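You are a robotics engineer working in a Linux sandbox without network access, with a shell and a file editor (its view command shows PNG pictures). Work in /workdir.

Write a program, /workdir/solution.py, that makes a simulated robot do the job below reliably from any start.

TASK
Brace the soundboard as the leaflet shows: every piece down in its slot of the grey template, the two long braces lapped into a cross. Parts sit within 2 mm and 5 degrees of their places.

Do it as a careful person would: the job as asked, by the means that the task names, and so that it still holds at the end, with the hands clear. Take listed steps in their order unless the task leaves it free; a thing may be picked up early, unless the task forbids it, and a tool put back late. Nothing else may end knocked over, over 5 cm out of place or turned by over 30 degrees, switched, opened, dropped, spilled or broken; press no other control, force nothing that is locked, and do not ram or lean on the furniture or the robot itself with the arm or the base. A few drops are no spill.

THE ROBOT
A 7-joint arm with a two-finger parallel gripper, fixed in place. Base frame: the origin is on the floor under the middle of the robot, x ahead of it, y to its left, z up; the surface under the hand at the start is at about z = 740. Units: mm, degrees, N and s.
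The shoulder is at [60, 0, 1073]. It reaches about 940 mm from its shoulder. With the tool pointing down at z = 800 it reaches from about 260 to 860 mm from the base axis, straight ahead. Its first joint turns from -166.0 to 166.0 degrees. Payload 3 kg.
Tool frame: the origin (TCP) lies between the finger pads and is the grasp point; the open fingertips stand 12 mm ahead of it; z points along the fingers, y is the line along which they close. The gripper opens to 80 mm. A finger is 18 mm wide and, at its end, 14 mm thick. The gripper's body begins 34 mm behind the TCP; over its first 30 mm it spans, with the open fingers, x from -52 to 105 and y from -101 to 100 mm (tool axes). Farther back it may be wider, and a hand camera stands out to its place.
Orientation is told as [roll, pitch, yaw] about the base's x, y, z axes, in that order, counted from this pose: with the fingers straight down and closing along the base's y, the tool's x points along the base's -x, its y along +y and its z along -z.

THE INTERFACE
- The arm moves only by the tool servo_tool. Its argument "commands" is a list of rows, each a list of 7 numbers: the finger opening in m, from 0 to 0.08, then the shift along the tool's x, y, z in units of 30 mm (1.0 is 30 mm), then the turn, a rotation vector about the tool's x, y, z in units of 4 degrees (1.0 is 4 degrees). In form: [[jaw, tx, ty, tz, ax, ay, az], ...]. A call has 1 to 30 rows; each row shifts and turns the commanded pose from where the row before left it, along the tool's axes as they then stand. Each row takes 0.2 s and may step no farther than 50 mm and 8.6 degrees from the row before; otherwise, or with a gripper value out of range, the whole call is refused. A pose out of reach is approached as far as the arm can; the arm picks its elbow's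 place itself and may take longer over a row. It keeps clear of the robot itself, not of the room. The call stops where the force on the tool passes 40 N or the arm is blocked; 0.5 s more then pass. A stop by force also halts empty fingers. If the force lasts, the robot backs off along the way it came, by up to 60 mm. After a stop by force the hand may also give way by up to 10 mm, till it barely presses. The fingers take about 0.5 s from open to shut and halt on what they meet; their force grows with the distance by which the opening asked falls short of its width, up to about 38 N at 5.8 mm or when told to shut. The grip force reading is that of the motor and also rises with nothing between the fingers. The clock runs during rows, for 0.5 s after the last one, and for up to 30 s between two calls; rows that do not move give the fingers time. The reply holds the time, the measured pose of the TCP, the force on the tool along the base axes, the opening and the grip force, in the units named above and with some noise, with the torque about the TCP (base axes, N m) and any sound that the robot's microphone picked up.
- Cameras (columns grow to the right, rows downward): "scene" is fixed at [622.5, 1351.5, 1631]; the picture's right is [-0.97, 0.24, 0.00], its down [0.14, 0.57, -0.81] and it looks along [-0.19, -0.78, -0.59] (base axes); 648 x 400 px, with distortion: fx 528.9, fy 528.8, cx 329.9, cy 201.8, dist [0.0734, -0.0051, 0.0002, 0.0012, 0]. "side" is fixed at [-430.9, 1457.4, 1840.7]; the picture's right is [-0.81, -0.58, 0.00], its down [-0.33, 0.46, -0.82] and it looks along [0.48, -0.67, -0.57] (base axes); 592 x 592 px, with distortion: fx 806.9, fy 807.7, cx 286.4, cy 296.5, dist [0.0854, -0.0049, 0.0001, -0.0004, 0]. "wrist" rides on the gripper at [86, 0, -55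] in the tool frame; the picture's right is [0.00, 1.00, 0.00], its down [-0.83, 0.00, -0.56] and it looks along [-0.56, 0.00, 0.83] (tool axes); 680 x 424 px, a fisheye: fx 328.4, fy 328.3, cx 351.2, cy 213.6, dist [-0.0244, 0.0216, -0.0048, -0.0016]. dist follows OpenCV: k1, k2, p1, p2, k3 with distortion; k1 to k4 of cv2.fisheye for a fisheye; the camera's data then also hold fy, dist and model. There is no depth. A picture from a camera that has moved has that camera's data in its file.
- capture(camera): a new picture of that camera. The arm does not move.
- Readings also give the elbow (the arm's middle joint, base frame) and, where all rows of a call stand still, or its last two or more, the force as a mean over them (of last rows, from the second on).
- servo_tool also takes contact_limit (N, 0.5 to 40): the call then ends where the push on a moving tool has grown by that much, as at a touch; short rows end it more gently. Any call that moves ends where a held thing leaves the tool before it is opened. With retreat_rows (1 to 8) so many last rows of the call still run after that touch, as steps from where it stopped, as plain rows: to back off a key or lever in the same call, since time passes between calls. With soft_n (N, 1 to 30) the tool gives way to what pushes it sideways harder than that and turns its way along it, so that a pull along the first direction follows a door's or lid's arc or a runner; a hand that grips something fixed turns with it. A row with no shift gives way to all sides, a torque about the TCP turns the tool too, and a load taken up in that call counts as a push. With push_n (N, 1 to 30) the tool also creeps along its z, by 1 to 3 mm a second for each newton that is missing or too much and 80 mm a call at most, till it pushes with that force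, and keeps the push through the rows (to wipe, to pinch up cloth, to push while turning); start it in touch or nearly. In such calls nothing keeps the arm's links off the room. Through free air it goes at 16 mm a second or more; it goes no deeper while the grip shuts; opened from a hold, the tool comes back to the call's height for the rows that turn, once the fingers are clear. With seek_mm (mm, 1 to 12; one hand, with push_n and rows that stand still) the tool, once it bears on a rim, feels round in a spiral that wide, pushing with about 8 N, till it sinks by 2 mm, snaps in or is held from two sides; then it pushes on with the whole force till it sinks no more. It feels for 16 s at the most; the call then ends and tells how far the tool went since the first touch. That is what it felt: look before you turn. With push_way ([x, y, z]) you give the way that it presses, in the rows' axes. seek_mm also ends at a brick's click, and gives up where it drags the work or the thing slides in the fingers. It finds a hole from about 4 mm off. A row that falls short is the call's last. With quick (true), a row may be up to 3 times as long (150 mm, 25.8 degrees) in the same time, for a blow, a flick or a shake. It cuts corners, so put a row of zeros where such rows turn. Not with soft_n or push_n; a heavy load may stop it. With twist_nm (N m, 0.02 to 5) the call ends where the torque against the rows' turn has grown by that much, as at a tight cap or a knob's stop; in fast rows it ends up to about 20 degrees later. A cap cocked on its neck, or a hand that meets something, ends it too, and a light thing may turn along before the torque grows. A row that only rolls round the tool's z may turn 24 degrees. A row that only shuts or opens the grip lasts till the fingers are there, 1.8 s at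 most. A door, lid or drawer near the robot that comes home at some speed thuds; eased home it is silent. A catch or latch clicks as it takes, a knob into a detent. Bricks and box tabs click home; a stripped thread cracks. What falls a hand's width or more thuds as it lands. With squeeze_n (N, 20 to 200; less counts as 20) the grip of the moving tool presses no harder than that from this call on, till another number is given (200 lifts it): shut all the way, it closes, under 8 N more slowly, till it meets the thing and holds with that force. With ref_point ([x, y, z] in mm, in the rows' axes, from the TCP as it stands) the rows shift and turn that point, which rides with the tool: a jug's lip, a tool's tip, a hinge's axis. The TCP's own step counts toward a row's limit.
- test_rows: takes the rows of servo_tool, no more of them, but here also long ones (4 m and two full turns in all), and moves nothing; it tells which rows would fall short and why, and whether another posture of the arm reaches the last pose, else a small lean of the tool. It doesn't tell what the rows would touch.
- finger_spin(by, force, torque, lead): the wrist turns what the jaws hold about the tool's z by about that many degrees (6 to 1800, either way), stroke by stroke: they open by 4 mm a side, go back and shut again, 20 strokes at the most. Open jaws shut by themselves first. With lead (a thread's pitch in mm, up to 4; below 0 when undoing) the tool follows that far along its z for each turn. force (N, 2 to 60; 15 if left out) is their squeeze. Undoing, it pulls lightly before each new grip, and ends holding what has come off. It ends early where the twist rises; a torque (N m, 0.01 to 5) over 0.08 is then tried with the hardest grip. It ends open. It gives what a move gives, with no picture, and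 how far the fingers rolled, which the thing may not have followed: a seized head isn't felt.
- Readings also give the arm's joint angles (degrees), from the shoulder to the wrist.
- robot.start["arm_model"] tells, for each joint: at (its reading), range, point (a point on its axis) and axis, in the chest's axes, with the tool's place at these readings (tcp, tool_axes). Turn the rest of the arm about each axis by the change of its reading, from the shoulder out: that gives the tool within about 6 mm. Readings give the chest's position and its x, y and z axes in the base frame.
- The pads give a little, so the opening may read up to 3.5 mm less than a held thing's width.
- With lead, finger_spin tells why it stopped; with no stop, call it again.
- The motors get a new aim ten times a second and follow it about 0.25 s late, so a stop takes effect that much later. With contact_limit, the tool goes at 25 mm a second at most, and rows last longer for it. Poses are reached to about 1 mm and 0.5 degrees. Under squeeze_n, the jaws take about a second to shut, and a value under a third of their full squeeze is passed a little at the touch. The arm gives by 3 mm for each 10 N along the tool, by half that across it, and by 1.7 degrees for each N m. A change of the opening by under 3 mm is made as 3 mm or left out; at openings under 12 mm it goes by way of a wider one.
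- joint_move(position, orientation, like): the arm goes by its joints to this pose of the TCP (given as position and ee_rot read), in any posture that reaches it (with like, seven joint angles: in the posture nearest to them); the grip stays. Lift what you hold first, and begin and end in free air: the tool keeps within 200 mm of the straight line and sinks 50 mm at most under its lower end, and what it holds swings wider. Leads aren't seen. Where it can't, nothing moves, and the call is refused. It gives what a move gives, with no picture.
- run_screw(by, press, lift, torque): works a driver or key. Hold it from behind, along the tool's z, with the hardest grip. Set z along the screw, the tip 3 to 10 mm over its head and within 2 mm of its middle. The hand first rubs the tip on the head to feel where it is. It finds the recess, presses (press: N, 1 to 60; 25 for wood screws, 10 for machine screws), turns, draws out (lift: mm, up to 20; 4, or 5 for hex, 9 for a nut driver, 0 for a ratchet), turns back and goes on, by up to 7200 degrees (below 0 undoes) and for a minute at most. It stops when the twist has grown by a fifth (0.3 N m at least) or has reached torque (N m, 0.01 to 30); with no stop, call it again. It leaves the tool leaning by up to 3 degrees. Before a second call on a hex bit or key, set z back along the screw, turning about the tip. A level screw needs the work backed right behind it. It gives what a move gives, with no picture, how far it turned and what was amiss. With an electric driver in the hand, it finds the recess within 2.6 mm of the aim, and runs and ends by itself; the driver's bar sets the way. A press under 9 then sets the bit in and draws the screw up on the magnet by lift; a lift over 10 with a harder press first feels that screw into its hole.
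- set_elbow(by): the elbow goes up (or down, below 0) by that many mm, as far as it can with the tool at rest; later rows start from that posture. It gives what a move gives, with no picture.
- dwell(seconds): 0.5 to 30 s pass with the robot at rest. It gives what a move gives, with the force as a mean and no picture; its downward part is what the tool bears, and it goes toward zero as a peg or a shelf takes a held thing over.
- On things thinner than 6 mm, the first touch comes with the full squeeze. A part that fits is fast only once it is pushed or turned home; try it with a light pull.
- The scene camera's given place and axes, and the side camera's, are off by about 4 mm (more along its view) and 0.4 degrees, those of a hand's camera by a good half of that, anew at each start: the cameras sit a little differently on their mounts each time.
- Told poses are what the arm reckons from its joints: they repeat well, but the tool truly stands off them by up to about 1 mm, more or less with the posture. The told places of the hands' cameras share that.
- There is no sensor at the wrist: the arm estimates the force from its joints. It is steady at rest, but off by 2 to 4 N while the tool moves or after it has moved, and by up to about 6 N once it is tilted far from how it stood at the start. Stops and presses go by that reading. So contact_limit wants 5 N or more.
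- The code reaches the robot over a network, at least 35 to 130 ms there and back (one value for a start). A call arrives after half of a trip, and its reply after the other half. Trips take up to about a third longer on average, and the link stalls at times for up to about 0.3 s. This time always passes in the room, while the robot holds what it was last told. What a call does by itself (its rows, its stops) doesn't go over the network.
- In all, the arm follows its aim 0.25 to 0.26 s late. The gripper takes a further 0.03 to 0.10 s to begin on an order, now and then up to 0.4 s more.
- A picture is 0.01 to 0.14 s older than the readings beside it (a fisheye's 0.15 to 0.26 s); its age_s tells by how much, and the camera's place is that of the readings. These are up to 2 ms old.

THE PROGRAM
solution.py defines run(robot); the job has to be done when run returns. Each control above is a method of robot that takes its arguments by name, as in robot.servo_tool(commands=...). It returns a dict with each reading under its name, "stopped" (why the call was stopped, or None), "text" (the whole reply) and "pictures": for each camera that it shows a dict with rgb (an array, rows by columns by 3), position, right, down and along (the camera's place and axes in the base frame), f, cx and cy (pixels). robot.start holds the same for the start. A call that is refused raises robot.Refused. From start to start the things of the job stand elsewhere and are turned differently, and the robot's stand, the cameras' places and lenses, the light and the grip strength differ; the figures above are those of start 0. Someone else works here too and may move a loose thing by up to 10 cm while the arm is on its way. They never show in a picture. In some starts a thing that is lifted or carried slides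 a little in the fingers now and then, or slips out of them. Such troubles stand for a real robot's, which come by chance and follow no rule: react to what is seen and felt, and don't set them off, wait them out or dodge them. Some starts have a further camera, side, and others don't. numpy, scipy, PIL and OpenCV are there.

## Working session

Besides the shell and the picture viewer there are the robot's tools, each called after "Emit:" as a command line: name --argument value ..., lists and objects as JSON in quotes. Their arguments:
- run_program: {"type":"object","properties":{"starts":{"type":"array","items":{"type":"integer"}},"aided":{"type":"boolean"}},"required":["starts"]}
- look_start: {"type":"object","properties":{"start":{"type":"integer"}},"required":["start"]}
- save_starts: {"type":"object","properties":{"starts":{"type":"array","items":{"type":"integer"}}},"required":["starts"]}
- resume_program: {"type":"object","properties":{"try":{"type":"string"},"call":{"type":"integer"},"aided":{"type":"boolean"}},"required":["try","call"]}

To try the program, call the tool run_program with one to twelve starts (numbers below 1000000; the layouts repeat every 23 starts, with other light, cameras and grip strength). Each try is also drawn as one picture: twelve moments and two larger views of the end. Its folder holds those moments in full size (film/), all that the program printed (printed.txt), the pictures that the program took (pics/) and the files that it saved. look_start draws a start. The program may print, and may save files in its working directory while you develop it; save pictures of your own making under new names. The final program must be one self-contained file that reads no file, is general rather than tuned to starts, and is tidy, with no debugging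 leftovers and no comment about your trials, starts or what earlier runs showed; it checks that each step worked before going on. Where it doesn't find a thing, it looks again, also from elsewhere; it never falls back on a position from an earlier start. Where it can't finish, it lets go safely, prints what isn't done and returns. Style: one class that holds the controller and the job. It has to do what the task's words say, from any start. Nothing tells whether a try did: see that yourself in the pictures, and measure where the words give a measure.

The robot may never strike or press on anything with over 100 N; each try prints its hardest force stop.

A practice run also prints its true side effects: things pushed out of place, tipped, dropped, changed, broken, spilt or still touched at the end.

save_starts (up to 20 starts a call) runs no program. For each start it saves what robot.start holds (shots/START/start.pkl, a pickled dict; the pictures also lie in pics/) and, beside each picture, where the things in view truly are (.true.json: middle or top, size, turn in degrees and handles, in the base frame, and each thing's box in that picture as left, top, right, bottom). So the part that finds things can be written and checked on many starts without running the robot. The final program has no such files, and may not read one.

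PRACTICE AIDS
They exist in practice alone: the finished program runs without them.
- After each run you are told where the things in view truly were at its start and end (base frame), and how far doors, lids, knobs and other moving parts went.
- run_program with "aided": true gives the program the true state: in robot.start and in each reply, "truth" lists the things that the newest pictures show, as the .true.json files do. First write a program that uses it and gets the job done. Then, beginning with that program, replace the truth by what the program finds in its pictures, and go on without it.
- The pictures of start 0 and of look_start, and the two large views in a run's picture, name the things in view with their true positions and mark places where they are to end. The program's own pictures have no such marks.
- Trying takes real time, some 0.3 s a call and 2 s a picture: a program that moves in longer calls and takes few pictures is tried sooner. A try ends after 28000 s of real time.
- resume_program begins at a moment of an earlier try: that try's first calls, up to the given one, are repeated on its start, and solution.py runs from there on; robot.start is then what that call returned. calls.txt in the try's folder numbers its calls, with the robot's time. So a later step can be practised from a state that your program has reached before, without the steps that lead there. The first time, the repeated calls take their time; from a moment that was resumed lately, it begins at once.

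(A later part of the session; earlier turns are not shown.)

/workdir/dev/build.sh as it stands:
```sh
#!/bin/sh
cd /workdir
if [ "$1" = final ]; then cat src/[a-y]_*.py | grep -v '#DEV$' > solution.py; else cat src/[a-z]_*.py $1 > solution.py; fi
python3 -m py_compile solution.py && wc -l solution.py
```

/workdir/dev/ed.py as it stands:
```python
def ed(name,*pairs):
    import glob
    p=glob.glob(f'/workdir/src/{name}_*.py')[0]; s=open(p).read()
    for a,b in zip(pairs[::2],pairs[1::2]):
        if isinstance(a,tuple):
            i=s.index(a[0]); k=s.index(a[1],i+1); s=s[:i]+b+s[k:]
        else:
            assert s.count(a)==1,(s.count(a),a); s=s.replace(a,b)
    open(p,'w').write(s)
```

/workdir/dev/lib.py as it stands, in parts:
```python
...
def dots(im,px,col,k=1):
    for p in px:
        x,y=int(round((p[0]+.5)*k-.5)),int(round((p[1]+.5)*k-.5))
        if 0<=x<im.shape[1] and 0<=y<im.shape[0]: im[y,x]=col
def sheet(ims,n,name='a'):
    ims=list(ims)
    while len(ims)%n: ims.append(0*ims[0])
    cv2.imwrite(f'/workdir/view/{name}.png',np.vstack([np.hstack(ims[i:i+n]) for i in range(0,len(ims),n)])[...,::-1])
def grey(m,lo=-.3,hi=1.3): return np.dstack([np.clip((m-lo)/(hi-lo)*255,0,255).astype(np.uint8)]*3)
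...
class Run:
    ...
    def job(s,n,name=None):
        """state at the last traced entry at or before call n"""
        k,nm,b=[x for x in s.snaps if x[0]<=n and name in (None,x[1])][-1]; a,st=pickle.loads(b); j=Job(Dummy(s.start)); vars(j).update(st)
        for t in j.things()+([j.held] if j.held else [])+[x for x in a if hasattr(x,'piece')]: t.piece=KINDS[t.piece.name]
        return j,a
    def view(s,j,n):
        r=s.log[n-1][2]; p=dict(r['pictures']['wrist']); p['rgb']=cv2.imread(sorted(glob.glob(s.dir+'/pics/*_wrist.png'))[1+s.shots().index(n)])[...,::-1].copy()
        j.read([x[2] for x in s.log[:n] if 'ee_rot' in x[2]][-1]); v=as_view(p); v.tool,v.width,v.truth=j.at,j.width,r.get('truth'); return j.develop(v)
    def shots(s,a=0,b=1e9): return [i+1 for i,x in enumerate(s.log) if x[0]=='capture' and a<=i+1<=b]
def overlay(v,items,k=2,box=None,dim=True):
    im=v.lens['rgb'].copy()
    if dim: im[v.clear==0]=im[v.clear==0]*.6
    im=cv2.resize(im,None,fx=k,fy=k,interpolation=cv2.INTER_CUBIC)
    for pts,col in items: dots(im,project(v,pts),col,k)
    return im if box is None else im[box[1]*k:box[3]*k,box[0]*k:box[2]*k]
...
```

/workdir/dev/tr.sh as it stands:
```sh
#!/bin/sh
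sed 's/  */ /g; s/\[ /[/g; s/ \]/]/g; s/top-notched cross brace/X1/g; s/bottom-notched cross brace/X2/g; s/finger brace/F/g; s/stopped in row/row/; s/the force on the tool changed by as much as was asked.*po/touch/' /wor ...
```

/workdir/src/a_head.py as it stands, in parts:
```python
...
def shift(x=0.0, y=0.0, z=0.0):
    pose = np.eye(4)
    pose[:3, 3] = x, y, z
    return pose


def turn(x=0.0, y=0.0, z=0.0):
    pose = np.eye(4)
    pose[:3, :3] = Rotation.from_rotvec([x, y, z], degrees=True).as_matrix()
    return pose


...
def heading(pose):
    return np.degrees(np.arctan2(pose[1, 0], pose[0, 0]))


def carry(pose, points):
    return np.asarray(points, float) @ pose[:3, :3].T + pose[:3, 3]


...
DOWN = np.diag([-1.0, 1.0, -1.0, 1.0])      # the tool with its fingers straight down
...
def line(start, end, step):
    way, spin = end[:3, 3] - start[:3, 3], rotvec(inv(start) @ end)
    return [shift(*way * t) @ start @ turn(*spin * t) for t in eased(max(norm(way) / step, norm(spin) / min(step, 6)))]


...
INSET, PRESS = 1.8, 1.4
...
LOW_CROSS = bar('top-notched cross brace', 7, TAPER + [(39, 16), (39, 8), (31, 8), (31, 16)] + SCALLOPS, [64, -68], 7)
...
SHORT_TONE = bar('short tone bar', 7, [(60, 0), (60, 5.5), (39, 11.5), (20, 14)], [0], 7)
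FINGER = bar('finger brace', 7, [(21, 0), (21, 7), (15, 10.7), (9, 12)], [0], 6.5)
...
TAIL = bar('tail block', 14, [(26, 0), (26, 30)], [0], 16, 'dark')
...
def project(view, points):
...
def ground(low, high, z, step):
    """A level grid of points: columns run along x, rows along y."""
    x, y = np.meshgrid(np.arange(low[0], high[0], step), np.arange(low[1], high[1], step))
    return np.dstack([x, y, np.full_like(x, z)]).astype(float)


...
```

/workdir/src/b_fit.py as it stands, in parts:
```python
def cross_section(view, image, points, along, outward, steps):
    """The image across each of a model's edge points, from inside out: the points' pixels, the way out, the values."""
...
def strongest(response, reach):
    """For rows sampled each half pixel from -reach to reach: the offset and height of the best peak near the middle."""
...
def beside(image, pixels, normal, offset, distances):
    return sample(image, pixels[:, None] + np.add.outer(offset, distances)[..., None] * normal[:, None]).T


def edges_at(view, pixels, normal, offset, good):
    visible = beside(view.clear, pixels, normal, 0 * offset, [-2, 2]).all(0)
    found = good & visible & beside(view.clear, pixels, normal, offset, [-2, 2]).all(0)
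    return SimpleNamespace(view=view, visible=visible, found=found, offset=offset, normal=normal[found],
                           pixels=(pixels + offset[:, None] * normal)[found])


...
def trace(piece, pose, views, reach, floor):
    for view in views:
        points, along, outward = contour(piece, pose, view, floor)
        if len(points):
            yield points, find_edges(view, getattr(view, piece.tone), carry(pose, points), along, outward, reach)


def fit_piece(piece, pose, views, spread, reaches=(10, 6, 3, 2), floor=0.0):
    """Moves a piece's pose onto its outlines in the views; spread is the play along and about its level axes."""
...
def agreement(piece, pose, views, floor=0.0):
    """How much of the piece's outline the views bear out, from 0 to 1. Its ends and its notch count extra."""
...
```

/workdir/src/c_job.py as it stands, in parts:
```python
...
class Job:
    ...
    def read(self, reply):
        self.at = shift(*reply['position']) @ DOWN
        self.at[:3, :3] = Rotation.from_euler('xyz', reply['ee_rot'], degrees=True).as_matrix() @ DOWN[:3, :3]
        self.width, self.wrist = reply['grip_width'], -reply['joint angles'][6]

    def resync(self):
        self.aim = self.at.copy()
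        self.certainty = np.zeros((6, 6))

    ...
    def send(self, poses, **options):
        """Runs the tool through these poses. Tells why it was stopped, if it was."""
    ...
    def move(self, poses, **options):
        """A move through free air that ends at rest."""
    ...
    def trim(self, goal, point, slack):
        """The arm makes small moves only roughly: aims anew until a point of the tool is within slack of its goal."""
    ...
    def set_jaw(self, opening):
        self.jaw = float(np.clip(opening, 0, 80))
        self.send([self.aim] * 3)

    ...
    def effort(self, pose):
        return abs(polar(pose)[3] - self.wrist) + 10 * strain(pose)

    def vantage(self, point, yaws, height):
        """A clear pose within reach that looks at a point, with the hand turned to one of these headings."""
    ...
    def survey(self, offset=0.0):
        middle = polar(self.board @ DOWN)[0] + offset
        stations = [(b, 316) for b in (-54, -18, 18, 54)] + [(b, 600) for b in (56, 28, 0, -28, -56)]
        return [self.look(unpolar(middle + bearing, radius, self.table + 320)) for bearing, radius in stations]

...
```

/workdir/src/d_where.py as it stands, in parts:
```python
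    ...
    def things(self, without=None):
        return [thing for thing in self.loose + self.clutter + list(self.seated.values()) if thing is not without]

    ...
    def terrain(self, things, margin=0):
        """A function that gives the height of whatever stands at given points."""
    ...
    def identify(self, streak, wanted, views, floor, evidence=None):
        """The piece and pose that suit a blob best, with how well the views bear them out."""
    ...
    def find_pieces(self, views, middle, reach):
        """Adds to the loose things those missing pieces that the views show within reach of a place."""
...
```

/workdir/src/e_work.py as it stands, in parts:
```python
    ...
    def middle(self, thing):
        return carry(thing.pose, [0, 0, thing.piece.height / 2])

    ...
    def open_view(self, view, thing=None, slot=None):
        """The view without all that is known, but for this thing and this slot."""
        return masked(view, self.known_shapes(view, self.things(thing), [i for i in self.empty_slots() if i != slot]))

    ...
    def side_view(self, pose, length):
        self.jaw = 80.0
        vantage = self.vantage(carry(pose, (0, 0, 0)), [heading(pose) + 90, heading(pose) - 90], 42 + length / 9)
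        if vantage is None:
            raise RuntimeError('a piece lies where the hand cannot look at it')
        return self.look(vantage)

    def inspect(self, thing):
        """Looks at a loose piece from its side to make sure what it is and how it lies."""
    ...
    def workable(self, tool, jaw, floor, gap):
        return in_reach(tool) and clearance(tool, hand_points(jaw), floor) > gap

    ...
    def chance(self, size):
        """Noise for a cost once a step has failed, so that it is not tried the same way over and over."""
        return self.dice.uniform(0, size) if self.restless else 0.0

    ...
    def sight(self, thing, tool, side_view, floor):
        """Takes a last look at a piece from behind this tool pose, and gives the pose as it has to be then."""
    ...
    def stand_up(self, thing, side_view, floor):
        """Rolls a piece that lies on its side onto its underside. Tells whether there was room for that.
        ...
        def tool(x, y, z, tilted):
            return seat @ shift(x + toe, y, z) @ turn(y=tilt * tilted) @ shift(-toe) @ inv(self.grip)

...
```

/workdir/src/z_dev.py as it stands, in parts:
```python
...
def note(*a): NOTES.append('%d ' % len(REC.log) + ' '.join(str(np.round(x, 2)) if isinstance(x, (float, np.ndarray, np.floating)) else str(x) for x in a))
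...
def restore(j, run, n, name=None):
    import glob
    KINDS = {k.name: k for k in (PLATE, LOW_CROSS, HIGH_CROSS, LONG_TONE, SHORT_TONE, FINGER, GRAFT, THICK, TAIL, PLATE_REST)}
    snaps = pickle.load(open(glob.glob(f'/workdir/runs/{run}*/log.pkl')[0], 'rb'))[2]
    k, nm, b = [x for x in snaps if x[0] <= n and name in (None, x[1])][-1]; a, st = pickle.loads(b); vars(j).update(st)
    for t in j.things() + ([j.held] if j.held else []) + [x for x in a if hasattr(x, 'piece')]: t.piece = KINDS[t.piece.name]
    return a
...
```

View /workdir/view/a.png

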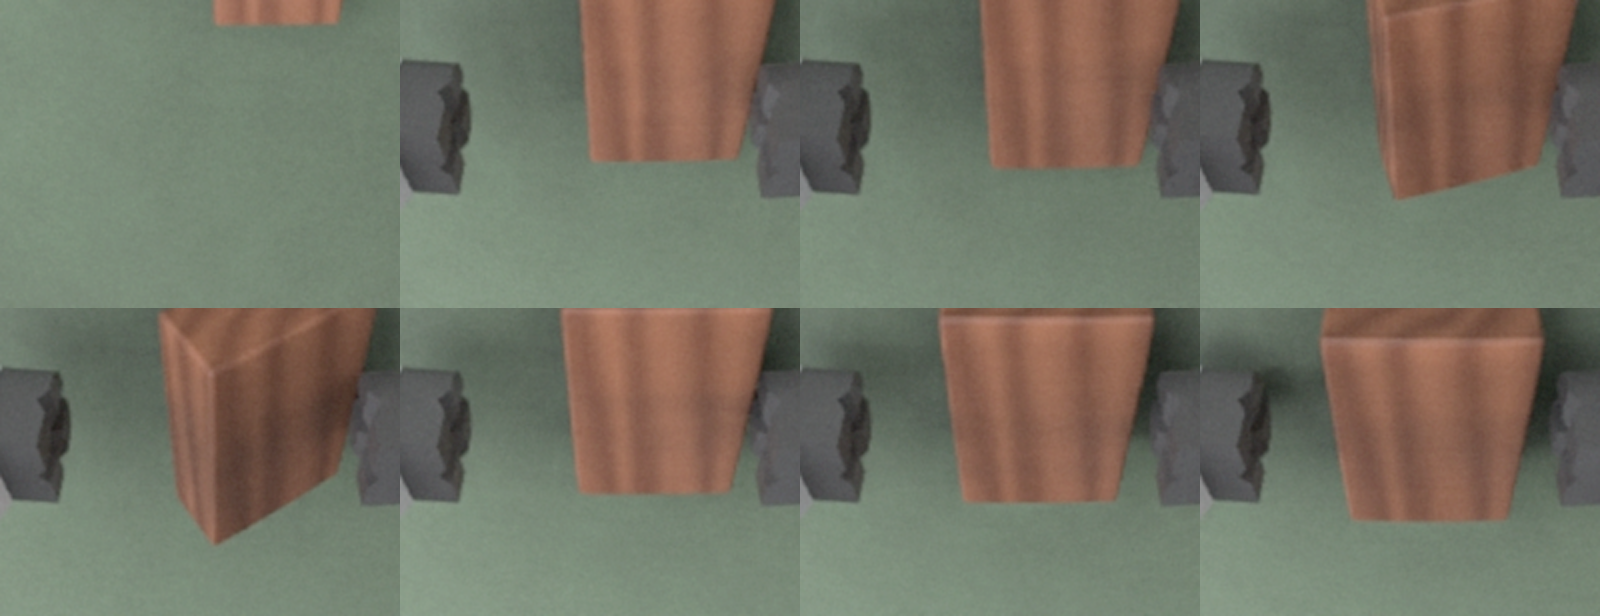

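```bash
cd /workdir/dev; python3 - <<'E'
from ed import ed
ed('e',('    def stand_up','    def aim_at_slot'),
'''    def stand_up(self, thing, side_view, floor):
        """Rolls a piece that lies on its side onto its underside. Tells whether there was room for that.

        One fingertip presses on it just inside its underside, draws it up on edge and sinks, so that the edge slides under.
        """
        piece, side = thing.piece, np.sign(thing.pose[2, 1])
        size, jaw = piece.width, piece.height + piece.width + 6
        edge = shift(y=-side * size / 2) @ turn(-90 * side) @ turn(z=90 + 90 * side)     # y runs to its top, z up
        inset = INSET * size
        path = [(inset, size + 3), (inset, size - PRESS), (-OUT * size, 0.95 * size - PRESS), (-(OUT + 0.1) * size, 1.5)]

        def stations(frame, hand):
            return [frame @ shift(0, y + jaw / 2, z + 12) @ hand for y, z in path]

        places = np.arange(0, piece.length / 2 - 15, 15)
        hands = [shift(x) @ turn(z=flip) @ DOWN for x in np.r_[places, -places[1:]] for flip in (0, 180)]
        hands = [hand for hand in hands if all(self.workable(tool, jaw, floor, 0.5) for tool in stations(thing.pose @ edge, hand))]
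        if not hands or abs(thing.pose[2, 1]) < 0.99:
            return False
        hand = min(hands, key=lambda hand: self.effort(thing.pose @ edge @ hand) + 5 * abs(hand[0, 3]) + self.chance(300))
        self.sight(thing, stations(thing.pose @ edge, hand)[1], side_view, floor)
        self.set_jaw(jaw)
        jaw, edge = self.width, thing.pose @ edge
        start = stations(edge, hand)[0]
        self.move(line(self.aim, start, 8))
        self.trim(start, np.array([0, 0, 12]), (2, 0.3, 0.4))
        stages = stations(shift(*(self.aim - start)[:3, 3]) @ edge, hand)
        self.send([pose for a, b in zip(stages, stages[1:]) for pose in line(a, b, size / 7)])
        note('   rolled', carry(inv(edge) @ self.at, (0, 0, 12)) - [0, jaw / 2, 0], REC.log[-1][2]['force'])  #DEV
        away = self.aim @ inv(hand) @ shift(y=-2) @ hand
        self.move(line(self.aim, away, 1) + line(away, shift(z=piece.height + 12) @ away, 6))
        thing.pose = edge @ shift(y=0.1 * size) @ turn(z=90 + 90 * side)
        return True

''')
ed('a',"INSET, PRESS = 1.8, 1.4","INSET, PRESS, OUT = 0.25, 1.3, 0.36")
E
cd ..; cat > dev/exp8.py <<'E'

def knock(j,thing):
    v=j.inspect(thing); p=thing.piece; floor=j.terrain(j.things(thing),3); x=15 if p is LOW_CROSS else 0
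    s=max((1,-1),key=lambda s:-floor(carry(thing.pose,ground((-p.length/2,5),(p.length/2,50),0,3).reshape(-1,3)*[1,s,1])).mean())
    E=shift(x,s*p.width/2)@turn(z=90+90*s); jaw=p.width+p.height+12
    hand=min((turn(z=f)@DOWN for f in (0,180)),key=lambda h:j.effort(thing.pose@E@h))
    def sw(a,pr=0): return thing.pose@E@shift(*carry(turn(a),(0,1.8,p.height))+[0,jaw/2,12-pr])@hand
    j.sight(thing,sw(0),v,floor); j.set_jaw(jaw); j.move(line(j.aim,sw(0,-3),8)); j.trim(sw(0,-3),np.zeros(3),(2,.3,.4)); off=shift(*(j.aim-sw(0,-3))[:3,3])
    j.send([off@sw(0,q) for q in (-2,-1,0,1,1.4,1.4)]+[off@sw(a,1.4) for a in range(4,49,4)])
    a=shift(*(thing.pose@E)[:3,1]*-12)@j.aim; j.move(line(j.aim,a,3)+line(a,shift(z=30)@a,8))
    thing.pose=thing.pose@shift(0,s*(p.height)/4,0)@shift(z=p.width/2)@turn(-90*s)@shift(z=-p.height/2)
def DEV(j):
    global INSET,PRESS,OUT
    restore(j,'016',195); j.read(j.robot.start); j.resync(); j.loose=[]; j.jaw=80.
    j.find_pieces(j.survey(), j.board[:3,3], 720); print([(t.piece.name[:6],round(t.pose[2,2],1),round(t.score,2)) for t in j.loose])
    for piece,xy in ((FINGER,(319,719)),(FINGER,(401,-245)),(FINGER,(496,-285)),(SHORT_TONE,(0,0)),(TAIL,(0,0))):
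        try:
            thing=min((t for t in j.loose if t.piece is piece),key=lambda t:norm(t.pose[:2,3]-xy))
            for n in range(4):
                v=j.inspect(thing); print(piece.name,'try',n,'up',thing.pose[2,:3])
                if thing.pose[2,2]>.7 or n==3: break
                if not j.stand_up(thing,v,j.terrain(j.things(thing),1)): print('no room'); break
        except RuntimeError as e: print(piece.name,e)
E
sed -i 's/vars(j).update(st)$/st.pop("bare", 0) if callable(st.get("bare")) else 0; vars(j).update(st)/' src/z_dev.py; dev/build.sh dev/exp8.py
```

```text
1417 solution.py
```

Emit:
resume_program --try "016_start0" --call 195 --aided true

```text
start 0: the program ran to its end; ended at 698 s after 108 calls; force stops 0; side effects: none; picture: runs/019_start0/film.png
truly, at the start (base frame, mm): top-notched cross brace middle [398.0, 506.0, 748.0], turned -2.0 degrees; bottom-notched cross brace middle [424.0, -21.0, 748.0], turned -2.0 degrees; thick cross bar middle [503.0, -60.0, 748.0], turned 1.0 degrees; long tone bar middle [413.0, 570.0, 747.0], turned 6.0 degrees; short tone bar middle [259.0, 585.0, 747.0], turned -53.0 degrees; finger brace middle [356.0, 607.0, 746.0], turned -177.0 degrees; finger brace middle [598.0, 509.0, 746.0], turned -43.0 degrees; finger brace middle [319.0, 719.0, 746.0], turned -143.0 degrees; finger brace middle [401.0, -245.0, 746.0], turned 103.0 degrees; finger brace middle [496.0, -285.0, 746.0], turned -173.0 degrees; finger brace middle [500.0, -228.0, 746.0], turned 120.0 degrees; flat neck graft middle [308.0, -133.0, 744.0], turned -151.0 degrees; tail block middle [482.0, 654.0, 755.0], turned -92.0 degrees; dark bridge plate middle [505.0, -145.0, 753.0], turned -110.0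 degrees
truly, at the end (base frame, mm): top-notched cross brace middle [398.0, 507.0, 748.0], turned -1.0 degrees; bottom-notched cross brace middle [424.0, -21.0, 748.0], turned -2.0 degrees; thick cross bar middle [503.0, -60.0, 748.0], turned 1.0 degrees; long tone bar middle [413.0, 570.0, 747.0], turned 6.0 degrees; short tone bar middle [262.0, 588.0, 743.0], turned -53.0 degrees; finger brace middle [356.0, 607.0, 746.0], turned -177.0 degrees; finger brace middle [598.0, 509.0, 746.0], turned -43.0 degrees; finger brace middle [325.0, 711.0, 743.0], turned -142.0 degrees; finger brace middle [398.0, -246.0, 746.0], turned 103.0 degrees; finger brace middle [496.0, -280.0, 746.0], turned -174.0 degrees; finger brace middle [500.0, -228.0, 746.0], turned 120.0 degrees; flat neck graft middle [308.0, -133.0, 744.0], turned -151.0 degrees; tail block middle [454.0, 655.0, 755.0], turned -90.0 degrees; dark bridge plate middle [505.0, -145.0, 753.0], turned -110.0 degrees; ruler middle [810.0, 680.0, 741.0], turned -78.0 degrees
[('finger', np.float64(1.0), np.float64(0.88)), ('neck g', np.float64(1.0), np.float64(0.88)), ('finger', np.float64(1.0), np.float64(0.86)), ('thick ', np.float64(1.0), np.float64(0.85)), ('finger', np.float64(1.0), np.float64(0.84)), ('finger', np.float64(-0.0), np.float64(0.84)), ('finger', np.float64(1.0), np.float64(0.83)), ('top-no', np.float64(1.0), np.float64(0.8)), ('long t', np.float64(1.0), np.float64(0.78)), ('bottom', np.float64(1.0), np.float64(0.73)), ('finger', np.float64(1.0), np.float64(0.68)), ('short ', np.float64(0.0), np.float64(0.6)), ('tail b', np.float64(-0.0), np.float64(0.57)), ('bridge', np.float64(1.0), np.float64(0.55))]
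finger brace try 0 up [ 0. -0.  1.]
finger brace try 0 up [ 0. -1.  0.]
finger brace try 1 up [ 0. -1.  0.]
finger brace try 2 up [-0. -1. -0.]
finger brace try 3 up [ 0. -0.  1.]
finger brace try 0 up [0. 1. 0.]
finger brace try 1 up [0. 1. 0.]
finger brace try 2 up [-0. -0.  1.]
short tone bar try 0 up [ 0.  1. -0.]
short tone bar try 1 up [0. 1. 0.]
short tone bar try 2 up [0. 1. 0.]
short tone bar the short tone bar does not lie as it seemed to
tail block try 0 up [-0.  1.  0.]
tail block try 1 up [-0. -0.  1.]
calls 108 cpu 7 seated 0
```

```bash
cd /workdir; dev/tr.sh 019 | grep -E 'rolled|stop|along|side|leaflet'
```

```text
21 side F(327.0 707.5 740.3 38.5)0.72
24 side F(403.6 -244.6 743.3 102.9)0.84
26 along [0.07 0.07 -0.03] 0.0 0.55 dz -0.33
29 rolled [0.18 -3.01 1.] [0.0, -0.4, -0.2]
32 side F(402.1 -244.8 743.3 103.6)0.82
34 along [-0.2 0.28 -0.25] 0.0 0.56 dz -0.55
39 rolled [-1.29 -3.3 0.97] [0.4, -0.2, 0.5]
42 side F(398.8 -246.0 743.5 103.3)0.84
44 along [-0.19 -0.16 0.2] 0.0 0.55 dz 0.08
49 rolled [-1.88 -3.35 1.68] [-0.6, -0.3, 1.4]
52 side F(396.9 -246.5 739.9 102.2)0.89
54 side F(493.2 -279.7 743.5 6.0)0.79
56 along [0.51 -0.08 -0.13] 0.0 0.65 dz -0.15
60 rolled [-0.14 -3.42 1.65] [0.9, -0.1, 0.6]
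63 side F(493.4 -280.0 743.5 4.8)0.72
65 along [0.46 0.05 0.02] -0.0 0.57 dz -0.01
69 rolled [-0.23 -3.54 1.5] [0.3, -0.6, 1.1]
72 side F(493.7 -281.4 740.2 4.8)0.78
75 side short tone bar(257.9 581.5 744.1 126.8)0.80
77 along [0.07 0.22 0.24] 0.0 0.54 dz 0.7
81 rolled [-0.07 -3.29 1.89] [0.3, 0.7, 0.1]
84 side short tone bar(257.6 583.0 744.0 126.8)0.79
86 along [-0.65 -0. 0.03] 0.0 0.45 dz 0.43
92 rolled [-0.7 -3.05 1.57] [1.2, 0.0, 0.4]
95 side short tone bar(258.0 583.4 744.1 126.6)0.80
97 along [-0.02 1.02 -1.22] -0.01 0.35 dz 1.55
99 side tail block(451.0 653.1 746.6 89.7)0.77
101 along [1.29 0.16 1.01] 0.0 0.85 dz -0.38
105 rolled [-0.14 -6.76 1.81] [0.0, -0.6, 1.1]
108 side tail block(455.5 654.1 739.6 90.9)0.81
```

```bash
cd /workdir; cat > dev/t22.py <<'E'
exec(open('dev/lib.py').read())
R=Run(sys.argv[1]); ims=[]
import os
off=len(glob.glob(R.dir+'/pics/*_wrist.png'))-1-len(R.shots()); print(off)
for n in map(int,sys.argv[2].split(',')):
    j,a=R.job(n-1,sys.argv[3]); th=a[0]; th=min(j.loose,key=lambda t:norm(t.pose-th.pose)); v=j.open_view(R.view(j,n),th); pc=th.piece
    P=fit_piece(pc,th.pose,[v],[1,3,.05,.02,.02,1]); print(n,pc.name,'%.2f'%agreement(pc,P,[v]))
    k=4; im=overlay(v,[],k); im2=cv2.resize(grey(getattr(v,pc.tone)),None,fx=k,fy=k,interpolation=cv2.INTER_CUBIC)
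    for p,e in trace(pc,P,[v],3,0):
        for q in (im,im2):
            for d in (0,.25): dots(q,project(v,carry(P,p))+d,(0,255,0),k); dots(q,e.pixels+d,(255,0,0),k)
    x,y=(project(v,carry(P,(0,0,6)))*k).astype(int)
    ims+=[q[y-330:y+170,x-110:x+110] for q in (im,im2)]
sheet(ims,len(ims))
E
python3 dev/t22.py 019 26,56,86 stand_up
```

```text
0
26 finger brace 0.65
56 finger brace 0.80
86 short tone bar 0.53
```

View /workdir/view/a.png

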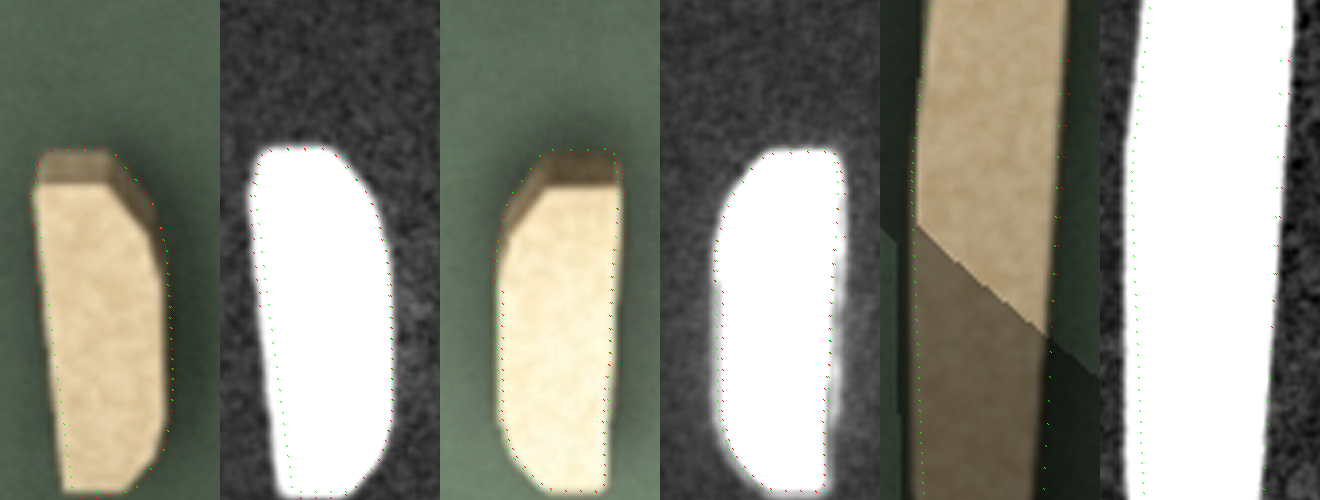

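```bash
cd /workdir; cat > dev/t23.py <<'E'
exec(open('dev/lib.py').read())
old=find_edges
def new(view, image, points, along, outward, reach):
    pixels, normal, values = cross_section(view, image, points, along, outward, np.arange(-reach - 3.5, reach + 3.6, 0.5))
    taps = np.arange(-2.5, 2.6, 0.5)
    offset, drop = strongest(sliding_window_view(values, len(taps), axis=1) @ (-taps * np.exp(-taps ** 2 / 2)), reach + 1)
    inside, outside = beside(view.light, pixels, normal, offset, [-1.5, 1.5])
    offset -= 0.6 * np.clip(inside - outside, -1.5, 1.5)
    colours = beside(view.rgb, pixels, normal, offset, np.arange(-3.5, 3.6, 0.5))
    slope = norm(colours[:, 4:] - colours[:, :-4], axis=0).T
    offset += strongest(slope / (slope.max(1, keepdims=True) + 1), 2.5)[0] * (slope.max(1) > slope[:, [0, -1]].max(1))
    return edges_at(view, pixels, normal, offset, drop > 0.4)
for run in sys.argv[1:]:
  R=Run(run); res={}
  for k,nm,b in R.snaps:
    if nm not in ('inspect','pick','stand_up','aim_at_slot'): continue
    j,a=R.job(k,nm); n=R.shots(k+1)[0]
    for tag,f in (('old',old),('new',new)):
        find_edges=f
        if nm=='aim_at_slot':
            v=j.open_view(R.view(j,n)); pc=j.held.piece; P0=v.tool@j.grip; P=fit_piece(pc,P0,[v],[4, 1, 2, 0.3, 2, 1], (16, 10, 6, 3, 2)); s=agreement(pc,P,[v]); dz=(inv(P0)@P)[2,3]
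        else:
            th=min(j.loose,key=lambda t:norm(t.pose-a[0].pose)); v=j.open_view(R.view(j,n),th); pc=th.piece
            F=j.identify((j.middle(th)[:2],th.pose[:2,0]/norm(th.pose[:2,0]),pc.length),[pc],[v],j.terrain(j.seated.values())); s=F.score
            if s<.4: s=dz=np.nan
            else: dz=fit_piece(pc,F.pose,[v],[3,3,3,.02,.02,2],(4,3,2))[2,3]-(F.level or np.nan)
        res.setdefault((nm,tag),[]).append((s,dz))
  for k,x in res.items(): x=np.array(x); print(run,k,len(x),'score %.2f min %.2f  dz %.2f sd %.2f'%(np.nanmean(x[:,0]),np.nanmin(x[:,0]),np.nanmean(x[:,1]),np.nanstd(x[:,1])))
E
python3 dev/t23.py 012 016 019 2>&1 | tail -22
```

```text
012 ('inspect', 'old') 17 score 0.84 min 0.80  dz 1.37 sd 0.66
012 ('inspect', 'new') 17 score 0.89 min 0.85  dz 0.31 sd 0.64
012 ('pick', 'old') 7 score 0.66 min 0.52  dz 9.97 sd 4.57
012 ('pick', 'new') 7 score 0.89 min 0.84  dz -0.02 sd 0.87
012 ('aim_at_slot', 'old') 7 score 0.77 min 0.61  dz 0.16 sd 0.49
012 ('aim_at_slot', 'new') 7 score 0.76 min 0.63  dz -0.66 sd 0.59
016 ('inspect', 'old') 16 score 0.72 min 0.46  dz 0.99 sd 1.58
016 ('inspect', 'new') 16 score 0.84 min 0.52  dz -0.34 sd 0.53
016 ('stand_up', 'old') 4 score 0.64 min 0.50  dz -0.50 sd 1.04
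016 ('stand_up', 'new') 4 score 0.72 min 0.66  dz 0.64 sd 1.04
019 ('inspect', 'old') 13 score 0.80 min 0.72  dz -0.11 sd 1.37
019 ('inspect', 'new') 13 score 0.89 min 0.82  dz -0.44 sd 0.56
019 ('stand_up', 'old') 9 score 0.68 min 0.57  dz 1.36 sd 2.56
019 ('stand_up', 'new') 9 score 0.81 min 0.71  dz 0.24 sd 0.66
```

```bash
cd /workdir/dev; python3 - <<'E'
from ed import ed
ed('b',('def find_edges','def misfit'),
'''def find_edges(view, image, points, along, outward, reach):
    """Looks across a piece's edges for where the image drops from 1 to 0, then for the steepest change of colour there."""
    pixels, normal, values = cross_section(view, image, points, along, outward, np.arange(-reach - 3.5, reach + 3.6, 0.5))
    taps = np.arange(-2.5, 2.6, 0.5)
    offset, drop = strongest(sliding_window_view(values, len(taps), axis=1) @ (-taps * np.exp(-taps ** 2 / 2)), reach + 1)
    inside, outside = beside(view.light, pixels, normal, offset, [-1.5, 1.5])
    offset -= 0.6 * np.clip(inside - outside, -1.5, 1.5)        # blur lets the brighter side's colour reach farther
    colours = beside(view.rgb, pixels, normal, offset, np.arange(-3.5, 3.6, 0.5))
    slope = norm(colours[:, 4:] - colours[:, :-4], axis=0).T
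    offset += strongest(slope / (slope.max(1, keepdims=True) + 1), 2.5)[0] * (slope.max(1) > slope[:, [0, -1]].max(1))
    return edges_at(view, pixels, normal, offset, drop > 0.4)


''')
ed('c',"def vantage(self, point, yaws, height):","def vantage(self, point, yaws, height, past=0):",
"@ turn(z=yaw - bearing) @ shift(z=height + extra) @ DOWN\n                     for yaw in yaws]","@ turn(z=yaw - bearing)\n                     @ shift(past, 0, height + extra) @ DOWN for yaw in yaws]")
ed('d',"level=laid[2, 3] if level else None)","level=laid[2, 3] if level else None, views=[])")
ed('e',"def side_view(self, pose, length):","def side_view(self, pose, length, past=0):","42 + length / 9)","42 + length / 9, past)",
"turn(z=heading(thing.pose)), piece.length), thing)","turn(z=heading(thing.pose)), piece.length, 32), thing)",
"kinds, [view], self.terrain","kinds, [view] + thing.views, self.terrain",
"        if agreement(piece, pose, [view]) < 0.45:\n","        if agreement(piece, pose, [view]) < 0.5:\n            thing.views = [view]\n",
"thing = SimpleNamespace(piece=piece, pose=slot)\n","thing = SimpleNamespace(piece=piece, pose=slot, views=[])\n",
"line(a, b, size / 7)","line(a, b, STEP * size / 7)")
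ed('a',"INSET, PRESS, OUT = 0.25, 1.3, 0.36","INSET, PRESS, OUT, STEP = 0.25, 1.3, 0.36, 1")
E
cd ..; python3 - <<'E'
s=open('dev/exp8.py').read(); s=s[:s.index('def DEV')]+'''def DEV(j):
    global INSET,PRESS,OUT,STEP
    restore(j,'016',195); j.read(j.robot.start); j.resync(); j.loose=[]; j.jaw=80.
    j.find_pieces(j.survey(), j.board[:3,3], 720); print([(t.piece.name[:2],int(t.pose[2,2]>.7),float(round(t.score,2))) for t in j.loose])
    P=[(.25,1.3,.36,1),(.38,1.3,.36,1),(.25,2.3,.36,1),(.25,1.3,.55,1),(.38,2.3,.5,1),(.25,2,.4,2.5)]; res={p:'' for p in P}
    for piece,xy in ((FINGER,(319,719)),(FINGER,(496,-285)),(SHORT_TONE,(0,0)),(FINGER,(401,-245))):
        last=None
        for p in P+[None]:
          try:
            thing=min((t for t in j.loose if t.piece is piece),key=lambda t:norm(t.pose[:2,3]-xy))
            v=j.inspect(thing)
            if last: res[last]+='+' if thing.pose[2,2]>.7 else '-'
            last=None
            if p is None: break
            if thing.pose[2,2]>.7: knock(j,thing); v=j.inspect(thing)
            INSET,PRESS,OUT,STEP=p
            if thing.pose[2,2]<.7 and j.stand_up(thing,v,j.terrain(j.things(thing),1)): last=p
            else: res[p]+='.'
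          except RuntimeError as e: print(p,e); last=None
    for p in P: print(p,res[p])
'''
open('dev/exp8.py','w').write(s)
E
dev/build.sh dev/exp8.py
```

```text
1429 solution.py
```

Emit:
resume_program --try "016_start0" --call 195 --aided true

```text
start 0: the program ran to its end; ended at 1269 s after 373 calls; force stops 0; side effects: none; picture: runs/020_start0/film.png
truly, at the start (base frame, mm): top-notched cross brace middle [398.0, 506.0, 748.0], turned -2.0 degrees; bottom-notched cross brace middle [424.0, -21.0, 748.0], turned -2.0 degrees; thick cross bar middle [503.0, -60.0, 748.0], turned 1.0 degrees; long tone bar middle [413.0, 570.0, 747.0], turned 6.0 degrees; short tone bar middle [259.0, 585.0, 747.0], turned -53.0 degrees; finger brace middle [356.0, 607.0, 746.0], turned -177.0 degrees; finger brace middle [598.0, 509.0, 746.0], turned -43.0 degrees; finger brace middle [319.0, 719.0, 746.0], turned -143.0 degrees; finger brace middle [401.0, -245.0, 746.0], turned 103.0 degrees; finger brace middle [496.0, -285.0, 746.0], turned -173.0 degrees; finger brace middle [500.0, -228.0, 746.0], turned 120.0 degrees; flat neck graft middle [308.0, -133.0, 744.0], turned -151.0 degrees; tail block middle [482.0, 654.0, 755.0], turned -92.0 degrees; dark bridge plate middle [505.0, -145.0, 753.0], turned -110.0 degrees
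truly, at the end (base frame, mm): top-notched cross brace middle [398.0, 507.0, 748.0], turned -1.0 degrees; bottom-notched cross brace middle [424.0, -21.0, 748.0], turned -2.0 degrees; thick cross bar middle [503.0, -60.0, 748.0], turned 1.0 degrees; long tone bar middle [413.0, 570.0, 747.0], turned 6.0 degrees; short tone bar middle [264.0, 590.0, 743.0], turned -53.0 degrees; finger brace middle [356.0, 607.0, 746.0], turned -177.0 degrees; finger brace middle [598.0, 509.0, 746.0], turned -43.0 degrees; finger brace middle [335.0, 698.0, 746.0], turned -143.0 degrees; finger brace middle [393.0, -247.0, 743.0], turned 97.0 degrees; finger brace middle [497.0, -279.0, 743.0], turned -175.0 degrees; finger brace middle [511.0, -229.0, 743.0], turned 120.0 degrees; flat neck graft middle [308.0, -133.0, 744.0], turned -151.0 degrees; tail block middle [467.0, 654.0, 747.0], turned -90.0 degrees; dark bridge plate middle [505.0, -145.0, 753.0], turned -110.0 degrees; wooden rest middle [505.0, -145.0, 745.0], turned -20.0 degrees; paint brush middle [810.0, -230.0, 748.0], turned 70.0 degrees
[('ne', 1, 0.9), ('th', 1, 0.88), ('fi', 1, 0.86), ('bo', 1, 0.85), ('lo', 1, 0.83), ('fi', 1, 0.83), ('to', 1, 0.82), ('fi', 0, 0.8), ('fi', 0, 0.79), ('fi', 1, 0.79), ('sh', 0, 0.77), ('fi', 0, 0.7), ('ta', 0, 0.61), ('br', 1, 0.58)]
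(0.38, 1.3, 0.36, 1) the short tone bar was not where it had been seen
(0.25, 1.3, 0.55, 1) the short tone bar was not where it had been seen
(0.25, 2, 0.4, 2.5) the short tone bar was not where it had been seen
(0.25, 1.3, 0.36, 1) +-+
(0.38, 1.3, 0.36, 1) --+
(0.25, 2.3, 0.36, 1) ++-
(0.25, 1.3, 0.55, 1) .-+
(0.38, 2.3, 0.5, 1) -++
(0.25, 2, 0.4, 2.5) +--
calls 373 cpu 13 seated 0
```

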